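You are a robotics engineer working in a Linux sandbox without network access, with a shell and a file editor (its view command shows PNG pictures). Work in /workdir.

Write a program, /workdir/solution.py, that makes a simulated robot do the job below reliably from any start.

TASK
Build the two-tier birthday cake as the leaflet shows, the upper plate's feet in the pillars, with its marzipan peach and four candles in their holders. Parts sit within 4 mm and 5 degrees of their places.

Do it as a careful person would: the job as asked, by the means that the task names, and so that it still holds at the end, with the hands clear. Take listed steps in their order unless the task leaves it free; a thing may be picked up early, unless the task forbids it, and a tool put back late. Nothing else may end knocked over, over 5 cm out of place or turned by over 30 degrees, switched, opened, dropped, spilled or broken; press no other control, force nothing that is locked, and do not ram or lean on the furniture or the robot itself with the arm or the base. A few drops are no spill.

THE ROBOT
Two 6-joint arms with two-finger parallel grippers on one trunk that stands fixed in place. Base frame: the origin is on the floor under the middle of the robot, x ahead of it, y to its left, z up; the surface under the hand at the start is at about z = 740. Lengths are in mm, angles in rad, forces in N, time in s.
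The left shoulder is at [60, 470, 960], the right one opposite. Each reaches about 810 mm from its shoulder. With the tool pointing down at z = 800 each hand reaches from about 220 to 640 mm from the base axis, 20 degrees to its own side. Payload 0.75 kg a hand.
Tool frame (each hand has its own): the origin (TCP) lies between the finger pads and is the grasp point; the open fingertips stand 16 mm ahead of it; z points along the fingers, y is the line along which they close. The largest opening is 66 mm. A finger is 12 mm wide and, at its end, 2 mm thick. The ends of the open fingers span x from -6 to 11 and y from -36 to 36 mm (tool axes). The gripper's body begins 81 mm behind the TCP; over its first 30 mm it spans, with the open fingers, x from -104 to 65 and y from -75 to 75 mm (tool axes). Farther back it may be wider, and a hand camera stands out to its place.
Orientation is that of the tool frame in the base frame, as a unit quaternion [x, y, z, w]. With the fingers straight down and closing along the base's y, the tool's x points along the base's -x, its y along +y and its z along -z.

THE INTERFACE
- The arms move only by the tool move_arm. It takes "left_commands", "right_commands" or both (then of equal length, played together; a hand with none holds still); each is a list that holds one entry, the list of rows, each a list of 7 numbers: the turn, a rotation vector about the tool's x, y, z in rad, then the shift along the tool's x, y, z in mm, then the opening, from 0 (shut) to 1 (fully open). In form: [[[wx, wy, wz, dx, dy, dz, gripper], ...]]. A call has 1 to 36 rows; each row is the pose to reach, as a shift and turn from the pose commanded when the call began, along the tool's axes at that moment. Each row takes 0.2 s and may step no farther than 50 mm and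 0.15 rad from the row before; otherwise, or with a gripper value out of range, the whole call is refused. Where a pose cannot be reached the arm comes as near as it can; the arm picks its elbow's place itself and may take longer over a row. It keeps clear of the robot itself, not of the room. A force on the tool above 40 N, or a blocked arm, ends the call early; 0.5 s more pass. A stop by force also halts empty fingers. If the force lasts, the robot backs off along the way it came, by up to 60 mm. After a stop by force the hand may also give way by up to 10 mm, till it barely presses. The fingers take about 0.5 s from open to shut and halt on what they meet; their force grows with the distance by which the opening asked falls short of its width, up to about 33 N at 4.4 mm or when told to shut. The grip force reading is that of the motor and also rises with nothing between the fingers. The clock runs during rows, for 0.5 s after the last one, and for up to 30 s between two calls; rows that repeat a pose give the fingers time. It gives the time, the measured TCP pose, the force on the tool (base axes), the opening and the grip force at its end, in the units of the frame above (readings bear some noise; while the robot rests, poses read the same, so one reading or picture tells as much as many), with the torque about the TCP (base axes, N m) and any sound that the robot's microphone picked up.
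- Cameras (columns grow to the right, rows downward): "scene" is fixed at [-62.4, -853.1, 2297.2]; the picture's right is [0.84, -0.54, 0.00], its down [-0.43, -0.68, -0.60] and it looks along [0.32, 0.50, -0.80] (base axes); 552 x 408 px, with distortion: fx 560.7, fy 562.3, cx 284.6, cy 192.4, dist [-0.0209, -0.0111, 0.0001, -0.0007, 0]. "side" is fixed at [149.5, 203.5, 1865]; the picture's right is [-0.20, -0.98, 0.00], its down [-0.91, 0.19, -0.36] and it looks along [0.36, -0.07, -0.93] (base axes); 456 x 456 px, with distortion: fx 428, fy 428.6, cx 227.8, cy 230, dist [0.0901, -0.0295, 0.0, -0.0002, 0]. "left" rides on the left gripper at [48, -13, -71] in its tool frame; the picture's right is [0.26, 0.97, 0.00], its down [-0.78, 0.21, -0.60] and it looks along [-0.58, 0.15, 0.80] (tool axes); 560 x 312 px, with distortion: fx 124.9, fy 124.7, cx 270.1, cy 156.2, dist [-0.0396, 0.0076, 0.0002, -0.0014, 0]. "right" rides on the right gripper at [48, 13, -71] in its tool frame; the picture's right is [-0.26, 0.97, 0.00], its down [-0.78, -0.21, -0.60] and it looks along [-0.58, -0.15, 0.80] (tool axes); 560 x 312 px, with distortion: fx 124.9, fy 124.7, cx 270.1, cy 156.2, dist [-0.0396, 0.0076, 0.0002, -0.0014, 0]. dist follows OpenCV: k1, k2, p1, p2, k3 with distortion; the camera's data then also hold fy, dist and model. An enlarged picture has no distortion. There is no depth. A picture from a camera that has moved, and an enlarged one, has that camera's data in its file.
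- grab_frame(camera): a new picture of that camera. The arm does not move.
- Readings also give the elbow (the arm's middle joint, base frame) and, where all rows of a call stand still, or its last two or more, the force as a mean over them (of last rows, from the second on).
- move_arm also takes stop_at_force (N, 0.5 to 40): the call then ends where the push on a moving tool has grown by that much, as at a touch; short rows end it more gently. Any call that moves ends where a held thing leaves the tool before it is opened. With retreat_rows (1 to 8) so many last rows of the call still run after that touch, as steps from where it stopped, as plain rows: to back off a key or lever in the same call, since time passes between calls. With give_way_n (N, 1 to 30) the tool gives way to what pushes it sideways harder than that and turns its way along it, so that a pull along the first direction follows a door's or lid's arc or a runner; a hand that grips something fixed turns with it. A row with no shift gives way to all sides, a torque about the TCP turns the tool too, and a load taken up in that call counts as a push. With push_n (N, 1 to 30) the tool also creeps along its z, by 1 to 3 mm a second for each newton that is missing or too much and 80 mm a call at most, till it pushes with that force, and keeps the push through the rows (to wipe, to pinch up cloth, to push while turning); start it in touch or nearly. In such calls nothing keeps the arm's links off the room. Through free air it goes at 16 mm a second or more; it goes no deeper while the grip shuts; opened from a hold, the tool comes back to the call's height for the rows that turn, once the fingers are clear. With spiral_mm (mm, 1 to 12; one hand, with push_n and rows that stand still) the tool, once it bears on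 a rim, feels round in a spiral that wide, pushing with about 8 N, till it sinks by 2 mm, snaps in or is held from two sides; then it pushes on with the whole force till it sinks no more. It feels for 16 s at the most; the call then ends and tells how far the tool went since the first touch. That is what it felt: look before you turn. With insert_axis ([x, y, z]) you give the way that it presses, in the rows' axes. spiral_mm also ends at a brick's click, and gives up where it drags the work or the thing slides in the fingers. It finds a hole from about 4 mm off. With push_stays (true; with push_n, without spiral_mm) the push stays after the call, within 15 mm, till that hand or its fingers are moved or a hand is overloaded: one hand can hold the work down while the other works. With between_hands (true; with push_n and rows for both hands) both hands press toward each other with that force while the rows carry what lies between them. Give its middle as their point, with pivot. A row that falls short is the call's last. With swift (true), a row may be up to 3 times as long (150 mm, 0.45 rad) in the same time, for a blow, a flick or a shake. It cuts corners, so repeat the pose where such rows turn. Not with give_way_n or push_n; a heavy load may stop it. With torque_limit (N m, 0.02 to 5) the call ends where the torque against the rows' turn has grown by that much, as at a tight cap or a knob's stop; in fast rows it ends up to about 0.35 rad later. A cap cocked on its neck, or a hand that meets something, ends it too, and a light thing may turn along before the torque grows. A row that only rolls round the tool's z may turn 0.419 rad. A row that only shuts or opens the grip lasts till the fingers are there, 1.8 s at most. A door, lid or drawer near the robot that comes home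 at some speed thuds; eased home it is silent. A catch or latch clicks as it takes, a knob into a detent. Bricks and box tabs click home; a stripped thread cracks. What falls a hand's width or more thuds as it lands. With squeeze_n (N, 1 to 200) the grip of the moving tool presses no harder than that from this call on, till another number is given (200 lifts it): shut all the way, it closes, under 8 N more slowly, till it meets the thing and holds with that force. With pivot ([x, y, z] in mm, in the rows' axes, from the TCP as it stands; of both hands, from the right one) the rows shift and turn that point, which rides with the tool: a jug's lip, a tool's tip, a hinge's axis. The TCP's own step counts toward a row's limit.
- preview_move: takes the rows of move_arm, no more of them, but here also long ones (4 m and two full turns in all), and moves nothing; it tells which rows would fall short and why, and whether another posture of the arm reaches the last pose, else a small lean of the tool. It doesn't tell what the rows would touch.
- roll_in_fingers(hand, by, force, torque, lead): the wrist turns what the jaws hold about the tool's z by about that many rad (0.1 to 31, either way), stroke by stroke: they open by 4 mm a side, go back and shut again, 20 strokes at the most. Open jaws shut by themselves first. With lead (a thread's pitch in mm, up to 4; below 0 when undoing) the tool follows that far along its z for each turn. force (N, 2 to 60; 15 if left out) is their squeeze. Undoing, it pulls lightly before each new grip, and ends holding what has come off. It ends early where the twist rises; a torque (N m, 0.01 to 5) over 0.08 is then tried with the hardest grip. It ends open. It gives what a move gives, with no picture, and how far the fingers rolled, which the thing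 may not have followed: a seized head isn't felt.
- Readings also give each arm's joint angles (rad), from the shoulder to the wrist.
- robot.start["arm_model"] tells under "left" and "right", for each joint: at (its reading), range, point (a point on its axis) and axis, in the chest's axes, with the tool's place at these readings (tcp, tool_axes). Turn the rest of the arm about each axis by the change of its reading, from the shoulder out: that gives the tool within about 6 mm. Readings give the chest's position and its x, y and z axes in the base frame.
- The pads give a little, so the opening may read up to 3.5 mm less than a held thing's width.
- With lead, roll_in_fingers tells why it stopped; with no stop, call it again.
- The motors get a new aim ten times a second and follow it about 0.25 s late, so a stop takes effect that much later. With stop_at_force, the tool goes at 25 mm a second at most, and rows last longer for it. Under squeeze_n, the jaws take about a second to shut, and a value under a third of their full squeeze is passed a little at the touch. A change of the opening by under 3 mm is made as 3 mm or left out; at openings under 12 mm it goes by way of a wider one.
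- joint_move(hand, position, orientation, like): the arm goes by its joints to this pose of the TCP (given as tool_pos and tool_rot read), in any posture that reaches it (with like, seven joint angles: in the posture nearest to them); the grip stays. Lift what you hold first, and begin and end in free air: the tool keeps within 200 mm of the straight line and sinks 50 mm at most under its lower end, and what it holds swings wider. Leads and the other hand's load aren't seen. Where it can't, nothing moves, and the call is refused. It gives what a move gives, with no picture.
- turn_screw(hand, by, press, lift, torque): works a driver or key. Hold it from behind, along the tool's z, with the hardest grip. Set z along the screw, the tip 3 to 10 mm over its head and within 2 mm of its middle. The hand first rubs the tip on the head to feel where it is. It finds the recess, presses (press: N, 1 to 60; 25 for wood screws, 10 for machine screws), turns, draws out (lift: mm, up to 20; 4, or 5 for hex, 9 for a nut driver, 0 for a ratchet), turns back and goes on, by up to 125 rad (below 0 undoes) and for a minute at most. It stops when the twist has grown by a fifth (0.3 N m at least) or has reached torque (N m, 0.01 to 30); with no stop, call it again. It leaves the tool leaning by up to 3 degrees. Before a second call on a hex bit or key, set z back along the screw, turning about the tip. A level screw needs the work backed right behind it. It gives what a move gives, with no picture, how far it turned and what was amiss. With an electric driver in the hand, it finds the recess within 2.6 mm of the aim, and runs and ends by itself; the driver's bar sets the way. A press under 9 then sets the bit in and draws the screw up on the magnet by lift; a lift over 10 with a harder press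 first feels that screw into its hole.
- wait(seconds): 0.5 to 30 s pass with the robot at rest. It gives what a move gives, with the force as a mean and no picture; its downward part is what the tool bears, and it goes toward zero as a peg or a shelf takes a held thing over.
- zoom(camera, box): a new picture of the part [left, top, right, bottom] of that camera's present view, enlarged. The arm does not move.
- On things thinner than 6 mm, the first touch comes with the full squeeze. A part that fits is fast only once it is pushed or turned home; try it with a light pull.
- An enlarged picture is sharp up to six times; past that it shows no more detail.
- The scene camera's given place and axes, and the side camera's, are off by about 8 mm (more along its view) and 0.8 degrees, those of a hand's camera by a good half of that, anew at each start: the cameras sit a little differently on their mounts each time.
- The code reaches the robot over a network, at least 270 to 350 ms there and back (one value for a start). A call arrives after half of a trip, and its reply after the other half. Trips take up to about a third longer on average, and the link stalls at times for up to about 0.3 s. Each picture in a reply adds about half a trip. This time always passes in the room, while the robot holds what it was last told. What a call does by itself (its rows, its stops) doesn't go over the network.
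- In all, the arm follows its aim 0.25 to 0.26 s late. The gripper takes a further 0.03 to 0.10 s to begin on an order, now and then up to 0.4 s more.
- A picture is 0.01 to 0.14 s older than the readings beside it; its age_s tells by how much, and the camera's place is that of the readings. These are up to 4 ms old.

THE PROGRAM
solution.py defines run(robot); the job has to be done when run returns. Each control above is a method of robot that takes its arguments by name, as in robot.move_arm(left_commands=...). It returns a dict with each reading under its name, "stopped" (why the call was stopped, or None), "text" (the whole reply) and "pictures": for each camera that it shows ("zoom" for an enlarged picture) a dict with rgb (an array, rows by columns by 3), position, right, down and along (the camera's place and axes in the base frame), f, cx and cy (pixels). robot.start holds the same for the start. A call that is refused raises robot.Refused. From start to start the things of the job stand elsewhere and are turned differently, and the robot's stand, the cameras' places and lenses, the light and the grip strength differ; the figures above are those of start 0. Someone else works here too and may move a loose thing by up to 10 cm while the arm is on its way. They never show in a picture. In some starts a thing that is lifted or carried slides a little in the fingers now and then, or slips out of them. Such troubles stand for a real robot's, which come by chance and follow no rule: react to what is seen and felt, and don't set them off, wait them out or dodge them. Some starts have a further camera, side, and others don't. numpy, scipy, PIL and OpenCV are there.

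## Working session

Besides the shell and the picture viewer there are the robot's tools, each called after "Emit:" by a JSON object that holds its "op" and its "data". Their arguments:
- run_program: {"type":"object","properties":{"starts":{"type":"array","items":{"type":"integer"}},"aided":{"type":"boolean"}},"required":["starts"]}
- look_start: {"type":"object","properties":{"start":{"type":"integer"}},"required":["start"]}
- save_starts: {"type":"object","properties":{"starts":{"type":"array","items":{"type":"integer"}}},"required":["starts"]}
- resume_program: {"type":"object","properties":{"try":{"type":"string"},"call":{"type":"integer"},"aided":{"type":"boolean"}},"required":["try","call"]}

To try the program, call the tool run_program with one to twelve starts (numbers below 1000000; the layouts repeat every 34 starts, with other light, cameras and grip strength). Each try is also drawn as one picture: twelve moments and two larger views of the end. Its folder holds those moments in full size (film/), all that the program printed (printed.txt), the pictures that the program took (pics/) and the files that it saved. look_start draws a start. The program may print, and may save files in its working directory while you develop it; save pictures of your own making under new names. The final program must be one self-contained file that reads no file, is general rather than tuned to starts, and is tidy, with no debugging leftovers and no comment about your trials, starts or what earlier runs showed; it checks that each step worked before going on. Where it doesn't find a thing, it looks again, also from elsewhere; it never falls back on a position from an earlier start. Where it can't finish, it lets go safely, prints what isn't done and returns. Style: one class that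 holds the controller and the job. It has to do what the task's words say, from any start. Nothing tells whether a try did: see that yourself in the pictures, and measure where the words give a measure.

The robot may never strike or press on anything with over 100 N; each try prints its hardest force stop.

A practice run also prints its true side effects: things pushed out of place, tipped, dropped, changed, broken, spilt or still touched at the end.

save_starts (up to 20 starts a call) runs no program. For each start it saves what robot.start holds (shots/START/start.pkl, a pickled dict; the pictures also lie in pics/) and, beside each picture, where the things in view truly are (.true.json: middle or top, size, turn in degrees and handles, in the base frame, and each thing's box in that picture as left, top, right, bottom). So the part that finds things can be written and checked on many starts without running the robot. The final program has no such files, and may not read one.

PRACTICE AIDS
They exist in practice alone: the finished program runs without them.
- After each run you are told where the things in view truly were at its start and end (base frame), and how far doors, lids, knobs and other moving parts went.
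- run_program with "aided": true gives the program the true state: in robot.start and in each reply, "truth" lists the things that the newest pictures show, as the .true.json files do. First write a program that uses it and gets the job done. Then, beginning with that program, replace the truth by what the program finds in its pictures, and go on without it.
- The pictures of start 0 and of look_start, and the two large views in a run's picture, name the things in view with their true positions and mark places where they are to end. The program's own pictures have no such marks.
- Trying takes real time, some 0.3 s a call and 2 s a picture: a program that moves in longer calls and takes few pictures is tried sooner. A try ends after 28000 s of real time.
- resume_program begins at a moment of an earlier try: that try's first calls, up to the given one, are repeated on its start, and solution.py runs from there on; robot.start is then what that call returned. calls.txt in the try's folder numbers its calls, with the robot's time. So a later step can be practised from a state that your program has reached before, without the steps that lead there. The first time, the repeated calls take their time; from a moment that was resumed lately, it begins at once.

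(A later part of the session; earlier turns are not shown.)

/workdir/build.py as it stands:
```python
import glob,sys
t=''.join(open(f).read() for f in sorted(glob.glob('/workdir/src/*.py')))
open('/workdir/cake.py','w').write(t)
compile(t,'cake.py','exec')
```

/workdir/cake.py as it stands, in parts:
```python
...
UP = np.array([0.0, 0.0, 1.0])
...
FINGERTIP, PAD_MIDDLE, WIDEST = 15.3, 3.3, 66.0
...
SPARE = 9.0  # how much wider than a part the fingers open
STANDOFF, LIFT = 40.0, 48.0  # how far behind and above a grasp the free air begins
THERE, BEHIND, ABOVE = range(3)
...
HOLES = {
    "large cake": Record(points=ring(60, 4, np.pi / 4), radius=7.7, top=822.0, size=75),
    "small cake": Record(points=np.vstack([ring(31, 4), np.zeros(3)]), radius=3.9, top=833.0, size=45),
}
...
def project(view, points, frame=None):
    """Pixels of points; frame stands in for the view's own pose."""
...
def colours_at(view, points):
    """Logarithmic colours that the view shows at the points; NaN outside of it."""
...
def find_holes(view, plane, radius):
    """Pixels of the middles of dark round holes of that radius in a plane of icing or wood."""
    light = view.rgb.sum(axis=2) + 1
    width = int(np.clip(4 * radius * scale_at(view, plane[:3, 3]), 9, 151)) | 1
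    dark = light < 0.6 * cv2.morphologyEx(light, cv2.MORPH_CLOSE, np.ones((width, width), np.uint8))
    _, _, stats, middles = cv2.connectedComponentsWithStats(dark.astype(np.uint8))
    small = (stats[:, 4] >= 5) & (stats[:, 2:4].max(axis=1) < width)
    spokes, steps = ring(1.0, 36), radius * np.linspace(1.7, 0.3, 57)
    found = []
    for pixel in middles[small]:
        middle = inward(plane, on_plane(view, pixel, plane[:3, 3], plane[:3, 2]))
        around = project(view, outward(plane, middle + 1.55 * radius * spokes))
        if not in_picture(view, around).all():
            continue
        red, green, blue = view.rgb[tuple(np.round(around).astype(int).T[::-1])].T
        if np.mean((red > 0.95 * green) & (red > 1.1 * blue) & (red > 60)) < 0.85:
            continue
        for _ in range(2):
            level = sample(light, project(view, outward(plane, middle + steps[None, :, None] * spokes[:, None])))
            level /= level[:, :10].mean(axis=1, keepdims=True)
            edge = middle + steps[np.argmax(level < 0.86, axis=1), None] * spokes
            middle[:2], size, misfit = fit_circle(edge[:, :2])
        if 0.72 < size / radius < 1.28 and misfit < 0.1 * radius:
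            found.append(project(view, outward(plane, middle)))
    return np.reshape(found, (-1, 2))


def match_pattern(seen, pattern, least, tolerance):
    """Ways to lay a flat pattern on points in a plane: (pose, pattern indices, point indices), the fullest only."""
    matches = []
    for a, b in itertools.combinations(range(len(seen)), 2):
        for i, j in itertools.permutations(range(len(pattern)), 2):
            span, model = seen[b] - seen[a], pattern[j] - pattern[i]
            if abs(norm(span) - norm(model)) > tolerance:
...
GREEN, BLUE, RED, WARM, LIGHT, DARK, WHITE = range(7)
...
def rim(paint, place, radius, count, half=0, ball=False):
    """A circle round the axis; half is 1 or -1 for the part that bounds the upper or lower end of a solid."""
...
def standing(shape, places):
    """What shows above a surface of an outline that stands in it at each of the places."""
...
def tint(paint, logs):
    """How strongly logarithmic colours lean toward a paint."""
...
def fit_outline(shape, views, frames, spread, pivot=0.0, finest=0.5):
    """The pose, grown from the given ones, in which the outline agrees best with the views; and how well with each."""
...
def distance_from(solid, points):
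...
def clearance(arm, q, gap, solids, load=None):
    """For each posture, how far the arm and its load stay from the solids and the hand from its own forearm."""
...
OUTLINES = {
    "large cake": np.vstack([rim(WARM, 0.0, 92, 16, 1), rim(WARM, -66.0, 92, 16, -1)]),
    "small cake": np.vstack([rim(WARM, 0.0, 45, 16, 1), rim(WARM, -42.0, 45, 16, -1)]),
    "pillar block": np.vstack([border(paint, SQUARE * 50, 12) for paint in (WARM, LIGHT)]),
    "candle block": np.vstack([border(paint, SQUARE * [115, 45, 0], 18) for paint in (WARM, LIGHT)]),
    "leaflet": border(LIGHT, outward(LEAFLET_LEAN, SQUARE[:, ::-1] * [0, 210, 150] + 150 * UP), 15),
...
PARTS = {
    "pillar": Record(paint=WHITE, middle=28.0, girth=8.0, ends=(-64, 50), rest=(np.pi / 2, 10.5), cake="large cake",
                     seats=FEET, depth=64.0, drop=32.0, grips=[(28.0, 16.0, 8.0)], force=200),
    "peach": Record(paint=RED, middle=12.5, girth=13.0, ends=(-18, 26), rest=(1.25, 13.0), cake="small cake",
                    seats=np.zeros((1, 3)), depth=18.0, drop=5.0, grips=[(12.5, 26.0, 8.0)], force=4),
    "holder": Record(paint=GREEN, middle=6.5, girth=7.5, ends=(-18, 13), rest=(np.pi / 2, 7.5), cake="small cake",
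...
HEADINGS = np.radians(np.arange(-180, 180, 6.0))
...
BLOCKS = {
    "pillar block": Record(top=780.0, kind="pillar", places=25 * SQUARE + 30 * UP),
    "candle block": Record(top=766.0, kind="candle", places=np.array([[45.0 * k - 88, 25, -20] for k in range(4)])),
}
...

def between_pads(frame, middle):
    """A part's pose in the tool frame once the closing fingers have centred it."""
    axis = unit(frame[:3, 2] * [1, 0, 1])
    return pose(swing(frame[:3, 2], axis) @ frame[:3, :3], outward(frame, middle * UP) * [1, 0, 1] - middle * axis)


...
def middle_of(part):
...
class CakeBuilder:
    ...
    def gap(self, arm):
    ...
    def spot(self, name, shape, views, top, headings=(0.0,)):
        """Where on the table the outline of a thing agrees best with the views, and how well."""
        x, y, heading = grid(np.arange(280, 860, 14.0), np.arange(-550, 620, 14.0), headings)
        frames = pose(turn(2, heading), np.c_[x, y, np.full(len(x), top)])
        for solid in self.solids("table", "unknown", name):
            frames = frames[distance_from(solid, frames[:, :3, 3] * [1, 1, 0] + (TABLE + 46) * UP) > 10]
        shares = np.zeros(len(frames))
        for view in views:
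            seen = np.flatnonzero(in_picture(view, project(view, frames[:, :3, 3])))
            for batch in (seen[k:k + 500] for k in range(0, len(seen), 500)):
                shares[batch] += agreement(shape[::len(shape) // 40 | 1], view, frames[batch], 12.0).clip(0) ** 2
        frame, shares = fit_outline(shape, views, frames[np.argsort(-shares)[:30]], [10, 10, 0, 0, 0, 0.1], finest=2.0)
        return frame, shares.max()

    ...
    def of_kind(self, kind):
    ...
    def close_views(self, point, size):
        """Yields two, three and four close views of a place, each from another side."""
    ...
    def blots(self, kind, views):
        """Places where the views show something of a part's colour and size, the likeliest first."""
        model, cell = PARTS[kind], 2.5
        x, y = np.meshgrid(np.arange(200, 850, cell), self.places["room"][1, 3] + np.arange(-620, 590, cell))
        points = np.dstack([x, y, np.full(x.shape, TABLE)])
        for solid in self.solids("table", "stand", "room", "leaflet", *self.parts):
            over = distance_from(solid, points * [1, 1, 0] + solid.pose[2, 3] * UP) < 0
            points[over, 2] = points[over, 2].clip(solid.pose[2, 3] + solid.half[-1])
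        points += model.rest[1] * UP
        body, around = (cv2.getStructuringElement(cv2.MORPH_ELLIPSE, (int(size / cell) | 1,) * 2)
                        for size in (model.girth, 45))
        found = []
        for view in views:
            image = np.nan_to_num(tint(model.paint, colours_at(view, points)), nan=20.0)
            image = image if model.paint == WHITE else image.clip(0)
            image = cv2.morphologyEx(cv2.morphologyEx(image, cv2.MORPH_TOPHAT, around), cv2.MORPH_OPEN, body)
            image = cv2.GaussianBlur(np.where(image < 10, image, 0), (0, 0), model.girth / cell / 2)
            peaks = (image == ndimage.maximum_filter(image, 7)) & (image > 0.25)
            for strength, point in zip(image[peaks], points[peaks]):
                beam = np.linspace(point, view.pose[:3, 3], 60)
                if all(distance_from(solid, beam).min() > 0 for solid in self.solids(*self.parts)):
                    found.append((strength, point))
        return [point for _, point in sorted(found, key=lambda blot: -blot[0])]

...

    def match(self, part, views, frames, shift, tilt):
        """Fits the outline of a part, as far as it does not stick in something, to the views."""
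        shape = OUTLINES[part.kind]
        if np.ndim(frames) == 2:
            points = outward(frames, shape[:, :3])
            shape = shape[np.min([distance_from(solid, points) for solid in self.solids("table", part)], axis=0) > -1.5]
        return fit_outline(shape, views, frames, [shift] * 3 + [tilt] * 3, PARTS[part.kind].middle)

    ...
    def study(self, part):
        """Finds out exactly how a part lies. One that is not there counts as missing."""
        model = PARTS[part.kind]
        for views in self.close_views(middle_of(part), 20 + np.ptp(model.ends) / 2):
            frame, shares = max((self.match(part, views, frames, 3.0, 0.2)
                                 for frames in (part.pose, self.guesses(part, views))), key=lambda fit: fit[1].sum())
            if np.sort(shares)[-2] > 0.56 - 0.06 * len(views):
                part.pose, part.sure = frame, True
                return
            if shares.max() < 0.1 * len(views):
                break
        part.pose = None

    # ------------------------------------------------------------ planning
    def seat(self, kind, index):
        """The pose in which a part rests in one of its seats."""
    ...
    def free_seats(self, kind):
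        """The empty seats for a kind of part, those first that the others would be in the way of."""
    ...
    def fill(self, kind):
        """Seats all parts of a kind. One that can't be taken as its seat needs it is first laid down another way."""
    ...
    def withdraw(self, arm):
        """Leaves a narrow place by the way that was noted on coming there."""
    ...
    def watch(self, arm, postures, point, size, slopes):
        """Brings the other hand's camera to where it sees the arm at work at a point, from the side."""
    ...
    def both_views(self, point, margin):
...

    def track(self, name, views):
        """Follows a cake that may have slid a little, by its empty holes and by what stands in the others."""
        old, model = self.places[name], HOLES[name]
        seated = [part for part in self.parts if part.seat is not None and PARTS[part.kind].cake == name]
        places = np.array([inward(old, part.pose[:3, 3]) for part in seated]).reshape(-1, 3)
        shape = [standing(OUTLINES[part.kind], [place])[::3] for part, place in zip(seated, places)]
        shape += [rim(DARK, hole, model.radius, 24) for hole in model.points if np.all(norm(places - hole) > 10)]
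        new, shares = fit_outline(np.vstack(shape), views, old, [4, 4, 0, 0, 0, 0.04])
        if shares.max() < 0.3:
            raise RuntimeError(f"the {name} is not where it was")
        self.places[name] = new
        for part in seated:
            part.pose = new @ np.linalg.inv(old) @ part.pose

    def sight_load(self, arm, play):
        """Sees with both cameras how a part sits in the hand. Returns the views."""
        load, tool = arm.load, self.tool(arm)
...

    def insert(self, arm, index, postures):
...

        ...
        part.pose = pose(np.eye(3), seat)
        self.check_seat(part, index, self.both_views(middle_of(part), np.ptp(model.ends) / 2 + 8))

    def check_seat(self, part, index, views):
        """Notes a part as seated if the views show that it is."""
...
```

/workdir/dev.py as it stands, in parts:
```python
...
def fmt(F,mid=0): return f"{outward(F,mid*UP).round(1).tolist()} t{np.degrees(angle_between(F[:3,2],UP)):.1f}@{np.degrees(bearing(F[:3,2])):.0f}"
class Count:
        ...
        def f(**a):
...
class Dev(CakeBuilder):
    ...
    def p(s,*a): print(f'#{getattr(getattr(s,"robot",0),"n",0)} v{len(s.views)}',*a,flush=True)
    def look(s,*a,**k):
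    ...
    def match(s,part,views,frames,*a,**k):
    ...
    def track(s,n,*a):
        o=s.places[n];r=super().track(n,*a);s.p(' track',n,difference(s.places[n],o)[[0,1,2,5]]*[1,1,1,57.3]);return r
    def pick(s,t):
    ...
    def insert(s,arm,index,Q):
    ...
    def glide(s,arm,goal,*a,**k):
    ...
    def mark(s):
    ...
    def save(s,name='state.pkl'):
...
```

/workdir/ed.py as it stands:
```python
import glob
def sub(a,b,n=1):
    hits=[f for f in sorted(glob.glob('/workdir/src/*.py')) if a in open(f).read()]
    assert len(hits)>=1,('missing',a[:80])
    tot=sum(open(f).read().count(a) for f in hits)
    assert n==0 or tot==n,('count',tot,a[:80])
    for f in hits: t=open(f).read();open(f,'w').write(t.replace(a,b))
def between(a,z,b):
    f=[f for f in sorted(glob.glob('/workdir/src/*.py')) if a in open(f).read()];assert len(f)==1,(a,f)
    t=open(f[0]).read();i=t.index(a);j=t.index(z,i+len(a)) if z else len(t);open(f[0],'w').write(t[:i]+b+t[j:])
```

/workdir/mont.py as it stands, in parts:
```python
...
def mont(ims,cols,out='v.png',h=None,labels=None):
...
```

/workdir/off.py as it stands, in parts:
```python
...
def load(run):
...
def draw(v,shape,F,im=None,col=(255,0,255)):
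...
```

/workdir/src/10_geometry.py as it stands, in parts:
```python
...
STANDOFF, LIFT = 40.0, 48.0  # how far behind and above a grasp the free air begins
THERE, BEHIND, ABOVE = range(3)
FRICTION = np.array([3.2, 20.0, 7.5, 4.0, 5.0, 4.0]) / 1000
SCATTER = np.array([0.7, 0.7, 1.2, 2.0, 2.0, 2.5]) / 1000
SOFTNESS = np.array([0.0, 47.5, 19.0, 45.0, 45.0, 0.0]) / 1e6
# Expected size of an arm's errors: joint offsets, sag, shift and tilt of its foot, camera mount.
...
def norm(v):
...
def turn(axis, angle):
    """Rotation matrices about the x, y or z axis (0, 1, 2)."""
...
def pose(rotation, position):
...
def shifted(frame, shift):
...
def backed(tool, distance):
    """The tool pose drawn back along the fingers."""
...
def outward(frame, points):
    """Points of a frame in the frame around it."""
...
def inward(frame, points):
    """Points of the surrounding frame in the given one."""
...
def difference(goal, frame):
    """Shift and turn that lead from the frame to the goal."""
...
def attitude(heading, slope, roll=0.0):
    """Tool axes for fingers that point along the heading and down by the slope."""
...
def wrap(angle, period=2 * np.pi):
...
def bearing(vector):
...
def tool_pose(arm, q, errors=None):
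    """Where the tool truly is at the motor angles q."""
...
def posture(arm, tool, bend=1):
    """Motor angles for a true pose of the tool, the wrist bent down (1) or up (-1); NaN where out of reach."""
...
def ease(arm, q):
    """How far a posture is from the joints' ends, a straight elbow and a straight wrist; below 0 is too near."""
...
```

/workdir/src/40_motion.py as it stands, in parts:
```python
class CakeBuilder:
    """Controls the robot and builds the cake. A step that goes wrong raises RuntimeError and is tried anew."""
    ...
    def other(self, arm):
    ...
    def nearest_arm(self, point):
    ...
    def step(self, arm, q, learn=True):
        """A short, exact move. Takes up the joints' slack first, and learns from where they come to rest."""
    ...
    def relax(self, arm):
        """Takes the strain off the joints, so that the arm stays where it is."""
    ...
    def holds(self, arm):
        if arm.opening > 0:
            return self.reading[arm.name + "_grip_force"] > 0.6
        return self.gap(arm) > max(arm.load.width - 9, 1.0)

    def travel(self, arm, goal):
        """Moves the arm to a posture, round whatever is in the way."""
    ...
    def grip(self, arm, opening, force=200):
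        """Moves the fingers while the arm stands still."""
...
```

View /workdir/v.png

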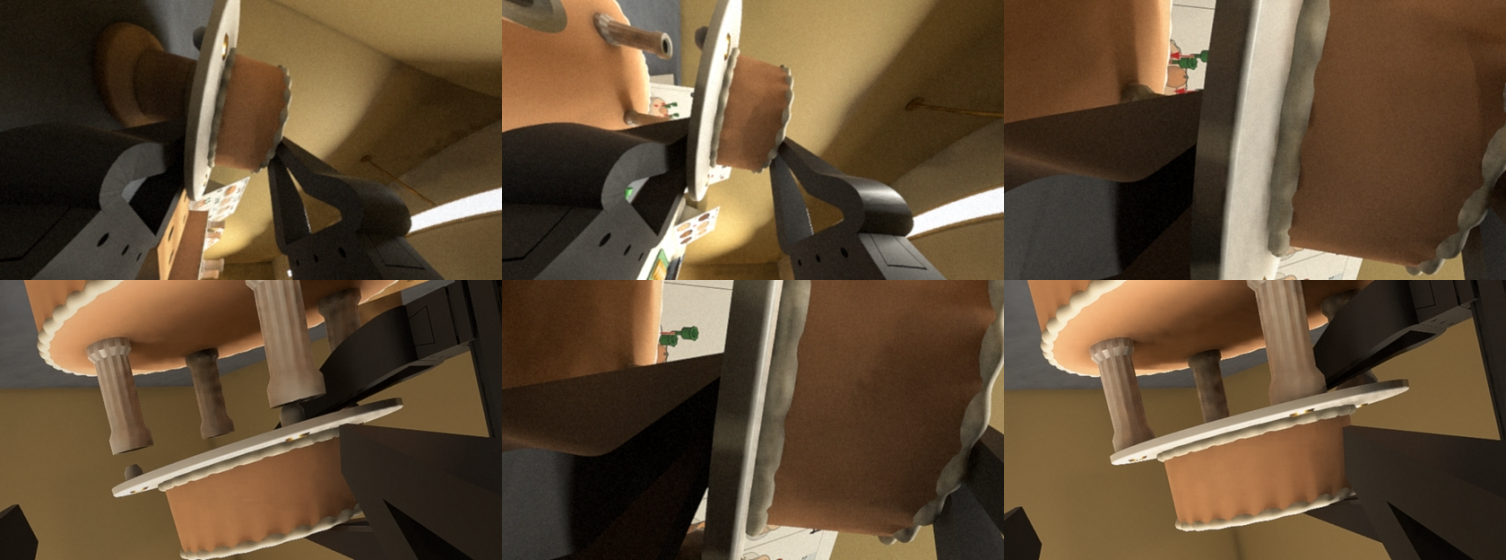

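```bash
cd /workdir && cat > src/70_plate.py <<'E'

    # ------------------------------------------------------------ the upper tier

    def on_pillars(self):
        """The pose of the small cake when its feet are in the pillars."""
        tops = [outward(part.pose, PARTS["pillar"].ends[1] * UP) for part in self.of_kind("pillar")]
        return pose(self.places["large cake"][:3, :3], np.mean(tops, axis=0) + (TIER - 1) * UP)

    def stacked(self):
        if self.free_seats("pillar"):
            return False
        miss = difference(self.on_pillars(), self.places["small cake"])
        return norm(miss[:2]) < 4 and abs(miss[2]) < 2.5 and abs(wrap(miss[5], np.pi / 2)) < 0.07

    def stack(self):
        """Sets the plate on the pillars. Its rim can't be pinched without harm to the cake, so one finger goes under
        it, between two feet, and the other rests lightly on the cake."""
        for _ in range(4):
            if not self.stacked():
                self.inspect("small cake")
            if self.stacked():
                return
            arm = self.nearest_arm(self.places["small cake"][:3, 3])
            way = self.plate_way(arm)
            if way.twist:
                self.turn_plate(arm, way)
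            else:
                self.carry_plate(arm, way)
                self.inspect("small cake")
        raise RuntimeError("the plate does not come to rest in the pillars")

    def plate_way(self, arm):
        """The best side from which to take the plate, and the twist that first gets its feet out of the way."""
        cake, goal = self.places["small cake"], self.on_pillars()
        solids = self.solids("table", "small cake", "riser", *self.of_kind("pillar"))

        def worth(sides, hand, stages):
            q = posture(arm, sides[:, None] @ np.array([under_plate(hand, *stage) for stage in stages]), -1)
            easy = ease(arm, q).min(axis=1)
            room = clearance(arm, np.nan_to_num(q).reshape(-1, 6), WIDEST, solids).reshape(len(q), -1).min(axis=1)
            return np.where(easy > 0, np.minimum(room / 15, 1) + np.minimum(easy, 0.3), -9.0)

        ways = []
        for hand in (1, -1):
            sides = pose(turn(2, HEADINGS), cake[:3, 3])
            stages = [(31, -7, 9, WIDEST), (90, -7, 9, WIDEST), (90, LIFT, 9, WIDEST), (31, 160, 0, CLASP)]
            for side, at_start in zip(sides, worth(sides, hand, stages)):
                askew = wrap(bearing(side[:3, 0]) - bearing(cake[:3, 0]) + 0.05 * hand, np.pi / 2)
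                twist = askew if abs(askew) > 0.22 else 0.0
                ends = goal @ pose(turn(2, askew - twist - 0.05 * hand + np.arange(4) * np.pi / 2), np.zeros(3))
                at_end = worth(ends, hand, [(40, 0, 0, CLASP), (90, 0, 0, CLASP), (15, 75, 0, CLASP)])
                if min(at_start, at_end.max()) > 0 and not (twist and cake[2, 3] > goal[2, 3] - 20):
                    ways.append(Record(hand=hand, side=side, twist=twist, end=ends[at_end.argmax()],
                                       worth=at_start + at_end.max() - 0.6 * bool(twist) - 0.3 * abs(askew)))
        if not ways:
            raise RuntimeError("there is no room to take the plate")
        return max(ways, key=lambda way: way.worth)

    def come_to_plate(self, arm, side, hand):
        self.grip(arm, WIDEST, GENTLE)
        self.travel(arm, posture(arm, side @ under_plate(hand, 90, LIFT, 9, WIDEST), -1))
        arm.way_out = side @ under_plate(hand, 90, -7, 9, WIDEST)
        self.glide(arm, arm.way_out, within=1.2)

    def turn_plate(self, arm, way):
        """Turns the plate on its riser by pushing a foot aside with the lower finger."""
        aside = -np.sign(way.twist) * way.side[:3, 1]
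        first, last = (shifted(way.side, aside * by) for by in (60 * np.sin(np.pi / 4 - abs(way.twist)) - 23, 26))
        self.come_to_plate(arm, first, way.hand)
        for side, reach in ((first, 37), (last, 37), (shifted(last, -10 * aside), 37)):
            self.glide(arm, side @ under_plate(way.hand, reach, -7, 9, WIDEST))
        arm.way_out = side @ under_plate(way.hand, 90, -7, 9, WIDEST)
        self.withdraw(arm)

    def clasp_plate(self, arm, side, hand, reach):
        """Slides the lower finger under the plate and shuts the hand till the upper one just touches the cake."""
        self.glide(arm, side @ under_plate(hand, reach + 1, -7, 8, arm.opening), within=1.2)
        for height, opening in ((-5, 56), (-3, 50)):
            self.glide(arm, side @ under_plate(hand, reach, height, 6.5, arm.opening), learn=False)
            self.relax(arm)
            self.grip(arm, opening, GENTLE)
        self.grip(arm, CLASP, GENTLE)

    def sight_plate(self, arm, views, spread):
        """Sees how the plate sits in the hand."""
        tool = self.tool(arm)
        frame, shares = fit_outline(self.cake_outline("small cake"), views, tool @ arm.load.pose, spread)
        if shares.max() < 0.25:
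            raise RuntimeError("the plate can't be made out in the hand")
        arm.load.pose = np.linalg.inv(tool) @ frame

    def carry_plate(self, arm, way):
        cake, hand, watcher = self.places["small cake"], way.hand, self.other(arm)
        postures = posture(arm, np.array([way.end @ under_plate(hand, reach, height, 0, CLASP)
                                          for reach, height in ((15, 0), (90, 0), (15, 75))]), -1)
        self.watch(arm, postures, way.end[:3, 3] - 25 * UP, 100, (0.5, 0.75))
        side, reach = way.side, 16.0
        if cake[2, 3] < way.end[2, 3] - 20:
            self.track("large cake", [self.look(watcher.name, way.end[:3, 3] - 60 * UP, 80)])
            reach = 31 - inward(side, self.places["riser"][:3, 3])[0]
        self.come_to_plate(arm, side, hand)
        if reach > 18:
            # The riser keeps the finger from the plate's middle, so the plate is first drawn part way off it.
            self.clasp_plate(arm, side, hand, reach)
            self.glide(arm, side @ under_plate(hand, reach + 7, 2, 7, CLASP), learn=False)
            self.glide(arm, side @ under_plate(hand, 2 * reach - 10, 2, 7, CLASP), stride=7, learn=False)
            self.relax(arm)
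            self.grip(arm, 62, GENTLE)
            side, reach = shifted(side, (15 - reach) * side[:3, 0]), 15.0
        self.clasp_plate(arm, side, hand, max(reach, 15))
        held = np.linalg.inv(way.side @ under_plate(hand, max(reach, 15), 1, 0, CLASP)) @ cake
        arm.load, arm.way_out = Record(kind="small cake", pose=held, width=CLASP), None
        for height, slope in ((8, 3), (12, 1), (20, 0), (way.end[2, 3] + 75 - cake[2, 3], 0)):
            self.glide(arm, side @ under_plate(hand, max(reach, 15), height, slope, CLASP), stride=50)
        self.glide(arm, tool_pose(arm, postures[ABOVE]), stride=60)
        self.lower_plate(arm)

    def lower_plate(self, arm):
        """Brings the feet down into the pillars, guided by the other hand's camera, and takes the fingers away."""
        goal = self.on_pillars()
        askew = bearing((self.tool(arm) @ arm.load.pose)[:3, 0]) - bearing(goal[:3, 0])
        goal = goal @ pose(turn(2, askew - wrap(askew, np.pi / 2)), np.zeros(3))

        def lower(height, **options):
            self.glide(arm, shifted(goal, height * UP) @ np.linalg.inv(arm.load.pose), **options)

        for height, play in ((30, 4.0), (16, 1.5)):
            lower(height, stride=25, within=1.0)
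            view = self.look(self.other(arm).name, goal[:3, 3] + (height - 35) * UP, 80)
            self.sight_plate(arm, [view], play * np.repeat([1, 0.02], 3))
        lower(12, within=0.6)
        for height in (7, 3, -1.5):
            lower(height, learn=False)
        self.places["small cake"], arm.load = goal, None
        self.relax(arm)
        self.grip(arm, 60, GENTLE)
        arm.way_out = backed(self.tool(arm), 75)
        self.withdraw(arm)
E
cat > src/80_job.py <<'E'

    # ------------------------------------------------------------ the job

    def let_go(self):
        """Frees both hands and takes them out of narrow places."""
        for arm in self.arms.values():
            self.relax(arm)
            if arm.load and not self.holds(arm):
                arm.load = None
            if not arm.load and arm.opening < WIDEST:
                self.grip(arm, min(self.gap(arm) + SPARE, WIDEST))
            if arm.way_out is not None:
                self.withdraw(arm)
        for arm in self.arms.values():
            if arm.load:
                (self.lay_down if arm.load.kind in PARTS else self.lower_plate)(arm)

    def work(self):
        """Does what is left of the leaflet's steps, in their order."""
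        self.let_go()
        if "unknown" in self.places:
            self.survey()
        else:
            self.inspect("small cake" if self.stacked() else "large cake")
        self.fill("pillar")
        self.stack()
        for kind in ("peach", "holder", "candle"):
            self.fill(kind)
        self.inspect("small cake")

    def undone(self):
        left = [f"{len(self.free_seats(kind))} x {kind}" for kind in PARTS if self.free_seats(kind)]
        return left if self.stacked() else left + ["the upper tier"]

    def build(self):
        for _ in range(25):
            self.attempt(self.work)
            if not self.undone():
                break
        self.attempt(self.let_go)
        for arm in self.arms.values():
            self.attempt(self.park, arm)
        print("Not in place: " + ", ".join(self.undone()) if self.undone() else "The cake is built.")

    @staticmethod
    def attempt(step, *arguments):
        try:
            step(*arguments)
        except RuntimeError as setback:
            print(f"Setback: {setback}.")


def run(robot):
    CakeBuilder(robot).build()
E
python3 - <<'E'
from ed import *
sub('''THERE, BEHIND, ABOVE = range(3)
''','''THERE, BEHIND, ABOVE = range(3)
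TIER = 49.0  # from the plate's underside to the top of the small cake
CLASP, GENTLE = 45.0, 8  # opening and greatest squeeze with which that tier is held
''')
sub('''def between_pads(''','''def under_plate(hand, reach, height, slope, gap):
    """A tool pose in the small cake's frame, rolled to one hand (1) or the other (-1), with the lower fingertip that
    far from the plate's middle and that high over its underside. The slope is in degrees."""
    axes = attitude(0.0, np.radians(slope), hand * np.pi / 2)
    return pose(axes, [-reach, 0, height - TIER] - axes @ [PAD_MIDDLE, -hand * gap / 2, FINGERTIP])


def between_pads(''')
between('''        found = []
        for view in views:
            image = np.nan_to_num''','''    def match(self''','''        found = []
        for view in views:
            image = np.nan_to_num(tint(model.paint, colours_at(view, points)), nan=20.0).clip(0)
            image = cv2.morphologyEx(cv2.morphologyEx(image, cv2.MORPH_TOPHAT, around), cv2.MORPH_OPEN, body)
            image = cv2.GaussianBlur(np.where(image < 8, image, 0), (0, 0), model.girth / cell / 2)
            peaks = (image == ndimage.maximum_filter(image, 7)) & (image > 0.25)
            found += zip(image[peaks], points[peaks], itertools.repeat(view))
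        for _, point, view in sorted(found, key=lambda blot: -blot[0]):
            beam = np.linspace(point, view.pose[:3, 3], 150)
            if all(distance_from(solid, beam).min() > 2.5 for solid in self.solids()):
                yield point

    def search(self, kind, views):
        """Finds the missing parts of a kind, by a close look at whatever resembles them in the views."""
        tried = []
        for point in self.blots(kind, views):
            missing = [part for part in self.of_kind(kind) if part.pose is None]
            if not missing or len(tried) >= 8:
                return
            if all(norm(point - old) > 15 for old in tried):
                tried.append(point)
                missing[0].pose, missing[0].sure = pose(np.eye(3), point - PARTS[kind].middle * UP), False
                self.study(missing[0])

''')
sub('''"""Places where the views show something''','''"""Yields the places where the views show something''')
sub('''                part.pose, part.sure = frame, True
                return
            if shares.max() < 0.1 * len(views):
                break
        part.pose = None
''','''                self.settle(part, frame)
                return
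            if shares.max() < 0.1 * len(views):
                break
        part.pose = part.seat = None

    def settle(self, part, frame):
        """Notes where a part was seen, and the seat that it rests in, if any."""
        part.pose, part.sure, part.seat = frame, True, None
        for index in self.free_seats(part.kind):
            if norm(middle_of(part) - outward(self.seat(part.kind, index), PARTS[part.kind].middle * UP)) < 2.5:
                part.seat = index

    def confirm(self, part, views):
        """Checks by the views, or else by closer ones, where a part is that should be in a seat."""
        frame, shares = self.match(part, views, part.pose, 2.0, 0.04)
        self.settle(part, frame)
        if shares.max() < 0.3 or part.seat is None:
            self.study(part)

    def seated_on(self, name):
        return [part for part in self.parts if part.seat is not None and PARTS[part.kind].cake == name]

    def cake_outline(self, name):
        """A cake's empty holes, what stands in the others, and its plate."""
        model, seated = HOLES[name], self.seated_on(name)
        places = np.reshape([inward(self.places[name], part.pose[:3, 3]) for part in seated], (-1, 3))
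        shape = [standing(OUTLINES[part.kind], [place])[::3] for part, place in zip(seated, places)]
        shape += [rim(DARK, hole, model.radius, 20) for hole in model.points if np.all(norm(places - hole) > 10)]
        return np.vstack(shape + [OUTLINES["plate"]] * (name == "small cake"))

    def track(self, name, views, frames=None, rise=0.0):
        """Follows a cake that may have slid a little, with all that it carries."""
        old, stacked = self.places[name], self.stacked()
        new, shares = fit_outline(self.cake_outline(name), views, old if frames is None else frames,
                                  [4, 4, rise, 0, 0, 0.04])
        if shares.max() < 0.33:
            raise RuntimeError(f"the {name} is not where it was")
        change = new @ np.linalg.inv(old)
        for moved in HOLES if stacked and abs(new[2, 3] - old[2, 3]) < 2 else [name]:
            self.places[moved] = change @ self.places[moved]
            for part in self.seated_on(moved):
                part.pose = change @ part.pose

    def inspect(self, name):
        """Looks again where a cake stands and whether its parts are in their seats."""
        old = self.places[name]
        turns = pose(turn(2, np.linspace(-0.75, 0.75, 21)), np.zeros(3))
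        views = next(self.close_views(old[:3, 3], 80))
        try:
            self.track(name, views, old @ turns, 3.0)
        except RuntimeError:
            place = self.spot(name, OUTLINES[name], next(self.close_views(old[:3, 3], 150)), old[2, 3])[0][:3, 3]
            views = next(self.close_views(place, 120))
            self.track(name, views, pose(old[:3, :3], place) @ turns, 3.0)
        for part in self.seated_on(name):
            self.confirm(part, views)
''')
between('''    def track(self, name, views):''','''    def sight_load(''','')
between('''        self.check_seat(part, index''','','''        self.confirm(part, self.both_views(middle_of(part), np.ptp(model.ends) / 2 + 8))
        if part.seat != index:
            raise RuntimeError(f"the {part.kind} is not home in its seat")
''')
sub('''    "pillar block": np.vstack([border''','''    "plate": np.vstack([rim(WHITE, -45.0, 73, 30, 1), rim(WHITE, -49.0, 73, 30, -1)]),
    "pillar block": np.vstack([border''')
sub('''        if arm.opening > 0:
            return self.reading[arm.name + "_grip_force"] > 0.6
''','')
sub('''self.solids("table", "unknown", name):''','''self.solids("table", "unknown", "riser", name, *self.parts):''')
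E
python3 build.py
cat >> dev.py <<'E'
    def survey(s):
        super().survey();s.p('surveyed',{n:s.places[n][:2,3].round(1).tolist() for n in (*BLOCKS,'leaflet')});s.mark()
    def plate_way(s,arm):
        w=super().plate_way(arm);s.p('PLATE',w.hand,f'head {np.degrees(bearing(w.side[:3,0])):.0f}->{np.degrees(bearing(w.end[:3,0])):.0f} twist {np.degrees(w.twist):.0f} worth {w.worth:.2f}',w.side[:3,3]);return w
    def clasp_plate(s,arm,side,*a):
        super().clasp_plate(arm,side,*a);s.p(' clasp',s.gap(arm),s.reading[arm.name+'_grip_force']);s.look(arm.name,side[:3,3]-25*UP,90)
    def sight_plate(s,arm,V,*a):
        o=arm.load.pose;super().sight_plate(arm,V,*a);F=s.tool(arm)@arm.load.pose;s.fits.append(('small cake',[v.id for v in V],F,None,'plate'));s.p(f' f{len(s.fits)-1} plate',fmt(F),'in tool',arm.load.pose[:3,3],difference(arm.load.pose,o)*[1,1,1,57,57,57],last[0])
    def stack(s):
        w=s.stacked();super().stack()
        if not w: s.mark()
    budget=1
    def attempt(s,step,*a):
        try: step(*a)
        except RuntimeError as e:
            s.p('SETBACK',e,[f.name for f in traceback.extract_tb(e.__traceback__) if 'dev.py' not in f.filename][1:]);s.budget-=1
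            if s.budget<=0: raise SystemExit
    def go(s,f=None):
        try: (f or s.build)()
        except SystemExit: pass
        except Exception: print(traceback.format_exc()[-900:])
        s.mark();s.save()
last=[0];_fit=cake.fit_outline
def _spy(*a,**k):
    r=_fit(*a,**k);last[0]=r[1];return r
cake.fit_outline=_spy
def quiet():
    "everything goes to log.txt; only the last lines are printed"
    import atexit
    sys.stdout=open('log.txt','w')
def tail():
    sys.stdout.flush();sys.stdout=sys.__stdout__
E
sed -i 's/\[\[0,1,2,5\]\]\*\[1,1,1,57.3\])/[[0,1,2,5]]*[1,1,1,57.3],last[0])/' dev.py
cat > solution.py <<'E'
import sys,os,contextlib; sys.path.insert(0,'/workdir')
from dev import *
def run(robot):
    with contextlib.redirect_stdout(open('log.txt','w')):
        s=Dev(robot);s.budget=2;s.go()
    print(*[l for l in open('log.txt') if 'SETBACK' in l or 'Error' in l or 'built' in l or 'Not in' in l])
E
cat > fits.py <<'E'
from off import *
s=load(sys.argv[1]);ims=[];lab=[]
for i in sys.argv[4:]:
    kind,ids,F,F0,tag=s.fits[int(i)]
    for j in ids:
        sh=OUTLINES[kind] if kind in PARTS else np.vstack([OUTLINES['plate']]+[rim(DARK,h,3.9,12) for h in HOLES[kind].points])
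        im=draw(s.views[j],sh,F);c=int(np.clip(project(s.views[j],F[:3,3])[0],180,380))
        ims.append(im[:,c-180:c+180]);lab.append(f'f{i} v{j} {tag} {s.views[j].camera}')
mont(ims,int(sys.argv[2]),h=int(sys.argv[3]),labels=lab)
E
```

```text
(no output)
```

Emit:
{"op": "run_program", "data": {"starts": [13,7]}}

```text
start 13: the program ran to its end; ended at 694 s after 539 calls; force stops 0; side effects: pc pillar is still touched; picture: runs/031_start13/film.png
truly, at the start (base frame, mm): cake pillar middle [533.0, 293.0, 803.0], turned -102.0 degrees; cake pillar middle [523.0, 244.0, 803.0], turned -102.0 degrees; cake pillar middle [582.0, 282.0, 803.0], turned -102.0 degrees; cake pillar middle [572.0, 233.0, 803.0], turned -102.0 degrees; small cake middle [599.0, 428.0, 804.0], turned -91.0 degrees; candle holder middle [643.0, -231.0, 748.0], turned 145.0 degrees; birthday candle middle [569.0, -138.0, 776.0], turned -92.0 degrees; candle holder middle [527.0, -414.0, 748.0], turned 98.0 degrees; birthday candle middle [567.0, -183.0, 776.0], turned -92.0 degrees; candle holder middle [562.0, -422.0, 748.0], turned 116.0 degrees; birthday candle middle [565.0, -228.0, 776.0], turned -92.0 degrees; candle holder middle [457.0, -389.0, 748.0], turned 93.0 degrees; birthday candle middle [564.0, -273.0, 776.0], turned -92.0 degrees; marzipan peach middle [386.0, -246.0, 749.0], turned 137.0 degrees; large cake middle [579.0, 30.0, 781.0], turned -90.0 degrees; pillar block middle [552.0, 263.0, 760.0], turned -102.0 degrees
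truly, at the end (base frame, mm): cake pillar middle [365.0, -31.0, 804.0], turned 48.0 degrees; cake pillar middle [621.0, -13.0, 815.0], turned -116.0 degrees; cake pillar middle [536.0, -13.0, 815.0], turned -169.0 degrees; cake pillar middle [621.0, 73.0, 815.0], turned -168.0 degrees; small cake middle [599.0, 428.0, 804.0], turned -91.0 degrees; candle holder middle [643.0, -231.0, 748.0], turned 145.0 degrees; birthday candle middle [569.0, -138.0, 776.0], turned -92.0 degrees; candle holder middle [527.0, -414.0, 748.0], turned 98.0 degrees; birthday candle middle [567.0, -183.0, 776.0], turned -92.0 degrees; candle holder middle [562.0, -422.0, 748.0], turned 116.0 degrees; birthday candle middle [565.0, -228.0, 776.0], turned -92.0 degrees; candle holder middle [457.0, -389.0, 748.0], turned 93.0 degrees; birthday candle middle [564.0, -273.0, 776.0], turned -92.0 degrees; marzipan peach middle [386.0, -246.0, 749.0], turned 137.0 degrees; large cake middle [579.0, 30.0, 781.0], turned -90.0 degrees; candle block middle [541.0, -224.0, 753.0], turned -92.0 degrees
#398 v76 SETBACK the pillar does not go into its seat ['fill', 'insert']
 #539 v92 SETBACK the left arm has no free way ['fill', 'insert', 'travel']

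start 7: the program ran to its end; ended at 1357 s after 1084 calls; force stops 0; side effects: none; picture: runs/031_start7/film.png
truly, at the start (base frame, mm): cake pillar middle [520.0, 250.0, 803.0], turned -88.0 degrees; cake pillar middle [521.0, 200.0, 803.0], turned -88.0 degrees; cake pillar middle [570.0, 252.0, 803.0], turned -88.0 degrees; cake pillar middle [571.0, 202.0, 803.0], turned -88.0 degrees; small cake middle [629.0, 400.0, 804.0], turned -128.0 degrees; candle holder middle [434.0, -16.0, 748.0], turned 12.0 degrees; birthday candle middle [625.0, -156.0, 776.0], turned -106.0 degrees; candle holder middle [404.0, -103.0, 748.0], turned -66.0 degrees; birthday candle middle [612.0, -199.0, 776.0], turned -106.0 degrees; candle holder middle [559.0, -119.0, 763.0], turned -50.0 degrees; birthday candle middle [599.0, -242.0, 776.0], turned -106.0 degrees; candle holder middle [575.0, -428.0, 748.0], turned 132.0 degrees; birthday candle middle [587.0, -286.0, 776.0], turned -106.0 degrees; marzipan peach middle [468.0, -389.0, 749.0], turned 12.0 degrees; pillar block middle [546.0, 226.0, 760.0], turned -88.0 degrees; large cake middle [579.0, 30.0, 781.0], turned -90.0 degrees
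truly, at the end (base frame, mm): cake pillar middle [314.0, 47.0, 751.0], turned 90.0 degrees; cake pillar middle [621.0, -12.0, 815.0], turned -157.0 degrees; cake pillar middle [536.0, -13.0, 815.0], turned -86.0 degrees; cake pillar middle [621.0, 73.0, 815.0], turned -120.0 degrees; small cake middle [435.0, -227.0, 768.0], turned -163.0 degrees; candle holder middle [434.0, -16.0, 748.0], turned 12.0 degrees; candle holder middle [404.0, -103.0, 748.0], turned -66.0 degrees; birthday candle middle [612.0, -199.0, 776.0], turned -106.0 degrees; candle holder middle [508.0, -162.0, 747.0], turned 111.0 degrees; birthday candle middle [599.0, -242.0, 776.0], turned -106.0 degrees; candle holder middle [575.0, -428.0, 748.0], turned 132.0 degrees; birthday candle middle [587.0, -286.0, 776.0], turned -106.0 degrees; marzipan peach middle [468.0, -389.0, 749.0], turned 12.0 degrees; large cake middle [579.0, 30.0, 781.0], turned -90.0 degrees; pillar block middle [546.0, 226.0, 760.0], turned -88.0 degrees; candle block middle [576.0, -233.0, 753.0], turned -106.0 degrees
#853 v121 SETBACK the plate does not come to rest in the pillars ['stack']
 #1084 v143 SETBACK the pillar does not lie as it did ['fill', 'fetch', 'pick']
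```

```bash
cd /workdir; cut -c1-150 runs/031_start13/log.txt
```

```text
#125 v32 calibrated 25 0.47 [array([578.87,  28.4 ]), array([600.37, 426.62])]
#195 v46  f0 study peach [389.3, -240.3, 752.5] t66.1@55 [0.52 0.82] d [-0.7 -1.2 -0.5]
#195 v46  f1 study peach [389.3, -240.3, 752.6] t72.4@57 [0.52 0.82] d global
#204 v48  f2 study holder [644.6, -224.6, 749.1] t12.1@-75 [0.23 0.17] d [-2.9  2.   1.6]
#204 v48  f3 study holder [646.7, -226.3, 748.7] t91.5@54 [0.73 0.63] d global
#211 v50  f4 study holder [568.6, -421.4, 744.3] t18.0@132 [0.2  0.21] d [ 1.1 -2.3 -3.2]
#211 v50  f5 study holder [567.8, -420.9, 749.3] t90.2@26 [0.66 0.74] d global
#217 v52  f6 study holder [533.3, -413.0, 749.6] t28.9@-86 [0.24 0.22] d [0.8 1.1 2.1]
#217 v52  f7 study holder [533.8, -415.2, 748.7] t90.8@8 [0.76 0.64] d global
#223 v54  f8 study holder [463.9, -391.3, 750.7] t17.0@-68 [0.22 0.19] d [-1.1  0.3  3.2]
#223 v54  f9 study holder [464.2, -390.8, 748.4] t90.6@2 [0.61 0.77] d global
#223 v54 surveyed {'pillar block': [553.1, 261.7], 'candle block': [540.3, -226.3], 'leaflet': [727.9, -203.9]}
#223 v54 MARK 172 s cpu 27
#223 v54 PICK pillar left [523.6, 242.1, 838.0] t0.0@0 worth 4.44 w16.0 slope 25 inpart 25 head -12 camup False
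#233 v55  f10 pick pillar [522.6, 242.0, 838.3] t0.0@0 [0.36] d [-1.  -0.1  0.3]
#241 v55   at [ 0.5  0.2 -0.4] 0.3
#247 v55  gap 14.7 22.4
#247 v55 INSERT pillar 3 head -24 [621.14 -14.19 822.  ] [ 0.81  0.99  0.93 -1.3   0.37  1.41]
#253 v56  track large cake [-0.22 -0.65  0.   -0.01] [0.78]
#259 v58  f11 sight_load pillar [620.0, -14.6, 932.5] t0.8@-69 [0.62 0.36] d [-0.5 -0.4  1.1]
#266 v58   at [ 0.2 -0.1  0.3] 0.1
#268 v60  f12 sight_load pillar [621.2, -14.7, 918.6] t0.4@52 [0.66 0.37] d [0.1 0.3 0.2]
#275 v60   at [-0.5  0.4 -1.1] 0.2
#276 v60   at [0.2 0.1 1.4] 0.2
#277 v60   at [0.2 0.5 1.8] 0.3
#279 v60   at [0.4 0.3 0.6] 0.2
#280 v60   at [0.9 0.3 1.7] 0.3
#280 v60  release [621.9, -14.7, 855.8] t0.3@146
#287 v62  f13 confirm pillar [620.3, -14.8, 851.5] t0.9@-103 [0.47 0.59] d [-0.6  0.1  1.5]
#287 v62 MARK 222 s cpu 30
#287 v62 PICK pillar left [572.6, 232.2, 838.0] t0.0@0 worth 4.59 w16.0 slope 25 inpart 25 head 0 camup False
#297 v63  f14 pick pillar [571.1, 231.8, 838.6] t0.0@0 [0.38] d [-1.6 -0.4  0.6]
#301 v63   at [-0.7  0.1 -0.1] 0.1
#307 v63  gap 16.0 21.8
#307 v63 INSERT pillar 0 head -60 [621.25  70.   822.  ] [ 0.48  0.84  1.23  1.51  0.52 -1.8 ]
#313 v64  track large cake [-0.04 -0.05  0.   -0.04] [0.75]
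#319 v66  f15 sight_load pillar [621.9, 70.4, 931.3] t0.3@-77 [0.68 0.54] d [ 0.3 -0.2  0.9]
#327 v66   at [0.4 0.5 0.2] 0.4
#329 v68  f16 sight_load pillar [621.5, 70.7, 918.8] t0.9@-86 [0.67 0.62] d [-0.1  0.2  0.6]
#334 v68   at [-0.  -0.1  0. ] 0.2
#336 v68   at [-0.3 -0.  -0.3] 0.5
#338 v68   at [ 0.1  0.3 -0.3] 0.6
#340 v68   at [ 0.3  0.2 -1. ] 0.6
#341 v68   at [-0.2  0.6 -0.1] 0.6
#341 v68  release [621.3, 70.7, 853.8] t0.6@-140
#348 v70  f17 confirm pillar [621.2, 70.8, 850.1] t1.2@-35 [0.49 0.64] d [-0.   0.9  0.1]
#348 v70 MARK 273 s cpu 34
#348 v70 PICK pillar left [533.6, 291.1, 838.0] t0.0@0 worth 4.59 w16.0 slope 25 inpart 25 head -12 camup False
#359 v71  f18 pick pillar [532.2, 291.0, 838.2] t0.0@0 [0.38] d [-1.4 -0.2  0.2]
#362 v71   at [-0.5 -0.1 -0.8] 0.2
#369 v71  gap 15.0 22.2
#369 v71 INSERT pillar 2 head -72 [535.98 -14.53 822.  ] [ 0.64  0.82  1.27  1.52  0.56 -1.84]
#374 v72  track large cake [ 0.46  0.61  0.   -0.04] [0.61]
#379 v74  f19 sight_load pillar [536.9, -14.8, 930.5] t1.5@-73 [0.66 0.61] d [ 0.3 -1.4  1.2]
#385 v74   at [-0.1  0.1 -0.6] 0.2
#387 v76  f20 sight_load pillar [534.8, -12.8, 917.0] t0.5@-129 [0.65 0.61] d [-1.4  0.9 -0.3]
#393 v76   at [-0.2  0.1 -2. ] 0.2
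#395 v76   at [1.  0.7 1.3] 0.5
#397 v76   at [-0.5 -0.5  2.7] 0.4
#398 v76   at [ 0.3 -0.7  5.3] 0.5
#398 v76 SETBACK the pillar does not go into its seat ['fill', 'insert']
#417 v76  release [356.6, -23.8, 750.6] t90.2@137
#430 v78  track large cake [-0.35 -0.13 -0.71 -0.07] [0.8  0.73]
#430 v78  f21 confirm pillar [620.7, -14.2, 849.7] t0.6@141 [0.66 0.66] d [ 0.4  0.2 -1. ]
#430 v78  f22 confirm pillar [621.0, 71.2, 849.4] t0.6@79 [0.7  0.67] d [-0.4 -0.   0. ]
#445 v80  f23 study pillar [335.1, -6.2, 751.9] t90.0@137 [0.67 0.68] d [-0.9 -1.3  1.4]
#445 v80  f24 study pillar [335.1, -6.1, 752.0] t89.9@137 [0.67 0.68] d global
#445 v80 PICK pillar left [582.6, 281.2, 838.0] t0.0@0 worth 4.59 w16.0 slope 25 inpart 25 head -6 camup False
#454 v81  f25 pick pillar [580.0, 281.5, 838.1] t0.0@0 [0.35] d [-2.6  0.3  0.1]
#464 v81   at [-0.4 -0.  -1.4] 0.1
#470 v81  gap 15.0 21.7
#470 v81 INSERT pillar 2 head -72 [536.01 -13.96 821.29] [ 0.64  0.82  1.28  1.52  0.57 -1.85]
#475 v82  track large cake [0.56 1.08 0.   0.32] [0.63]
#480 v84  f26 sight_load pillar [535.3, -12.9, 929.4] t1.2@-96 [0.65 0.57] d [-0.4  0.1 -0.1]
#484 v84   at [ 0.1 -0.3  0.3] 0.2
#486 v86  f27 sight_load pillar [536.5, -13.0, 917.4] t0.4@-106 [0.65 0.53] d [-0.4  0.4 -0.2]
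#487 v86   at [-0.3  0.3 -0. ] 0.4
#489 v86   at [-0.1  0.4 -0.5] 0.3
#490 v86   at [ 0.4  0.2 -0.7] 0.2
#491 v86   at [-0.2  0.7 -0.3] 0.2
#493 v86   at [-0.   0.3  0.4] 0.3
#493 v86  release [536.7, -13.0, 853.7] t0.3@43
#500 v88  f28 confirm pillar [534.9, -14.3, 851.4] t0.5@-89 [0.57 0.65] d [-1.9 -1.2  2.1]
#513 v90  f29 study pillar [534.8, -14.0, 850.2] t0.5@-125 [0.66 0.63] d [-0.1  0.3 -1.2]
#513 v90  f30 study pillar [544.5, -5.2, 869.1] t99.7@-132 [0.34 0.25] d global
#513 v90 MARK 419 s cpu 44
#513 v90 PICK pillar left [335.1, -6.1, 752.0] t89.9@137 worth 4.59 w16.0 slope 64 inpart 25 head -30 camup False
#524 v91  f31 pick pillar [334.6, -4.4, 754.2] t89.9@137 [0.33] d [-0.5  1.7  2.1]
#527 v91   at [-0.4  0.3  0.1] 0.3
#533 v91  gap 14.7 22.3
#533 v91 INSERT pillar 1 head -90 [536.9   71.73 821.29] [ 0.42  0.83  1.26  1.29  1.02 -1.89]
#539 v92  track large cake [-0.11 -0.93  0.   -0.19] [0.67]
#539 v92 SETBACK the left arm has no free way ['fill', 'insert', 'travel']
#539 v92 MARK 447 s cpu 49
```

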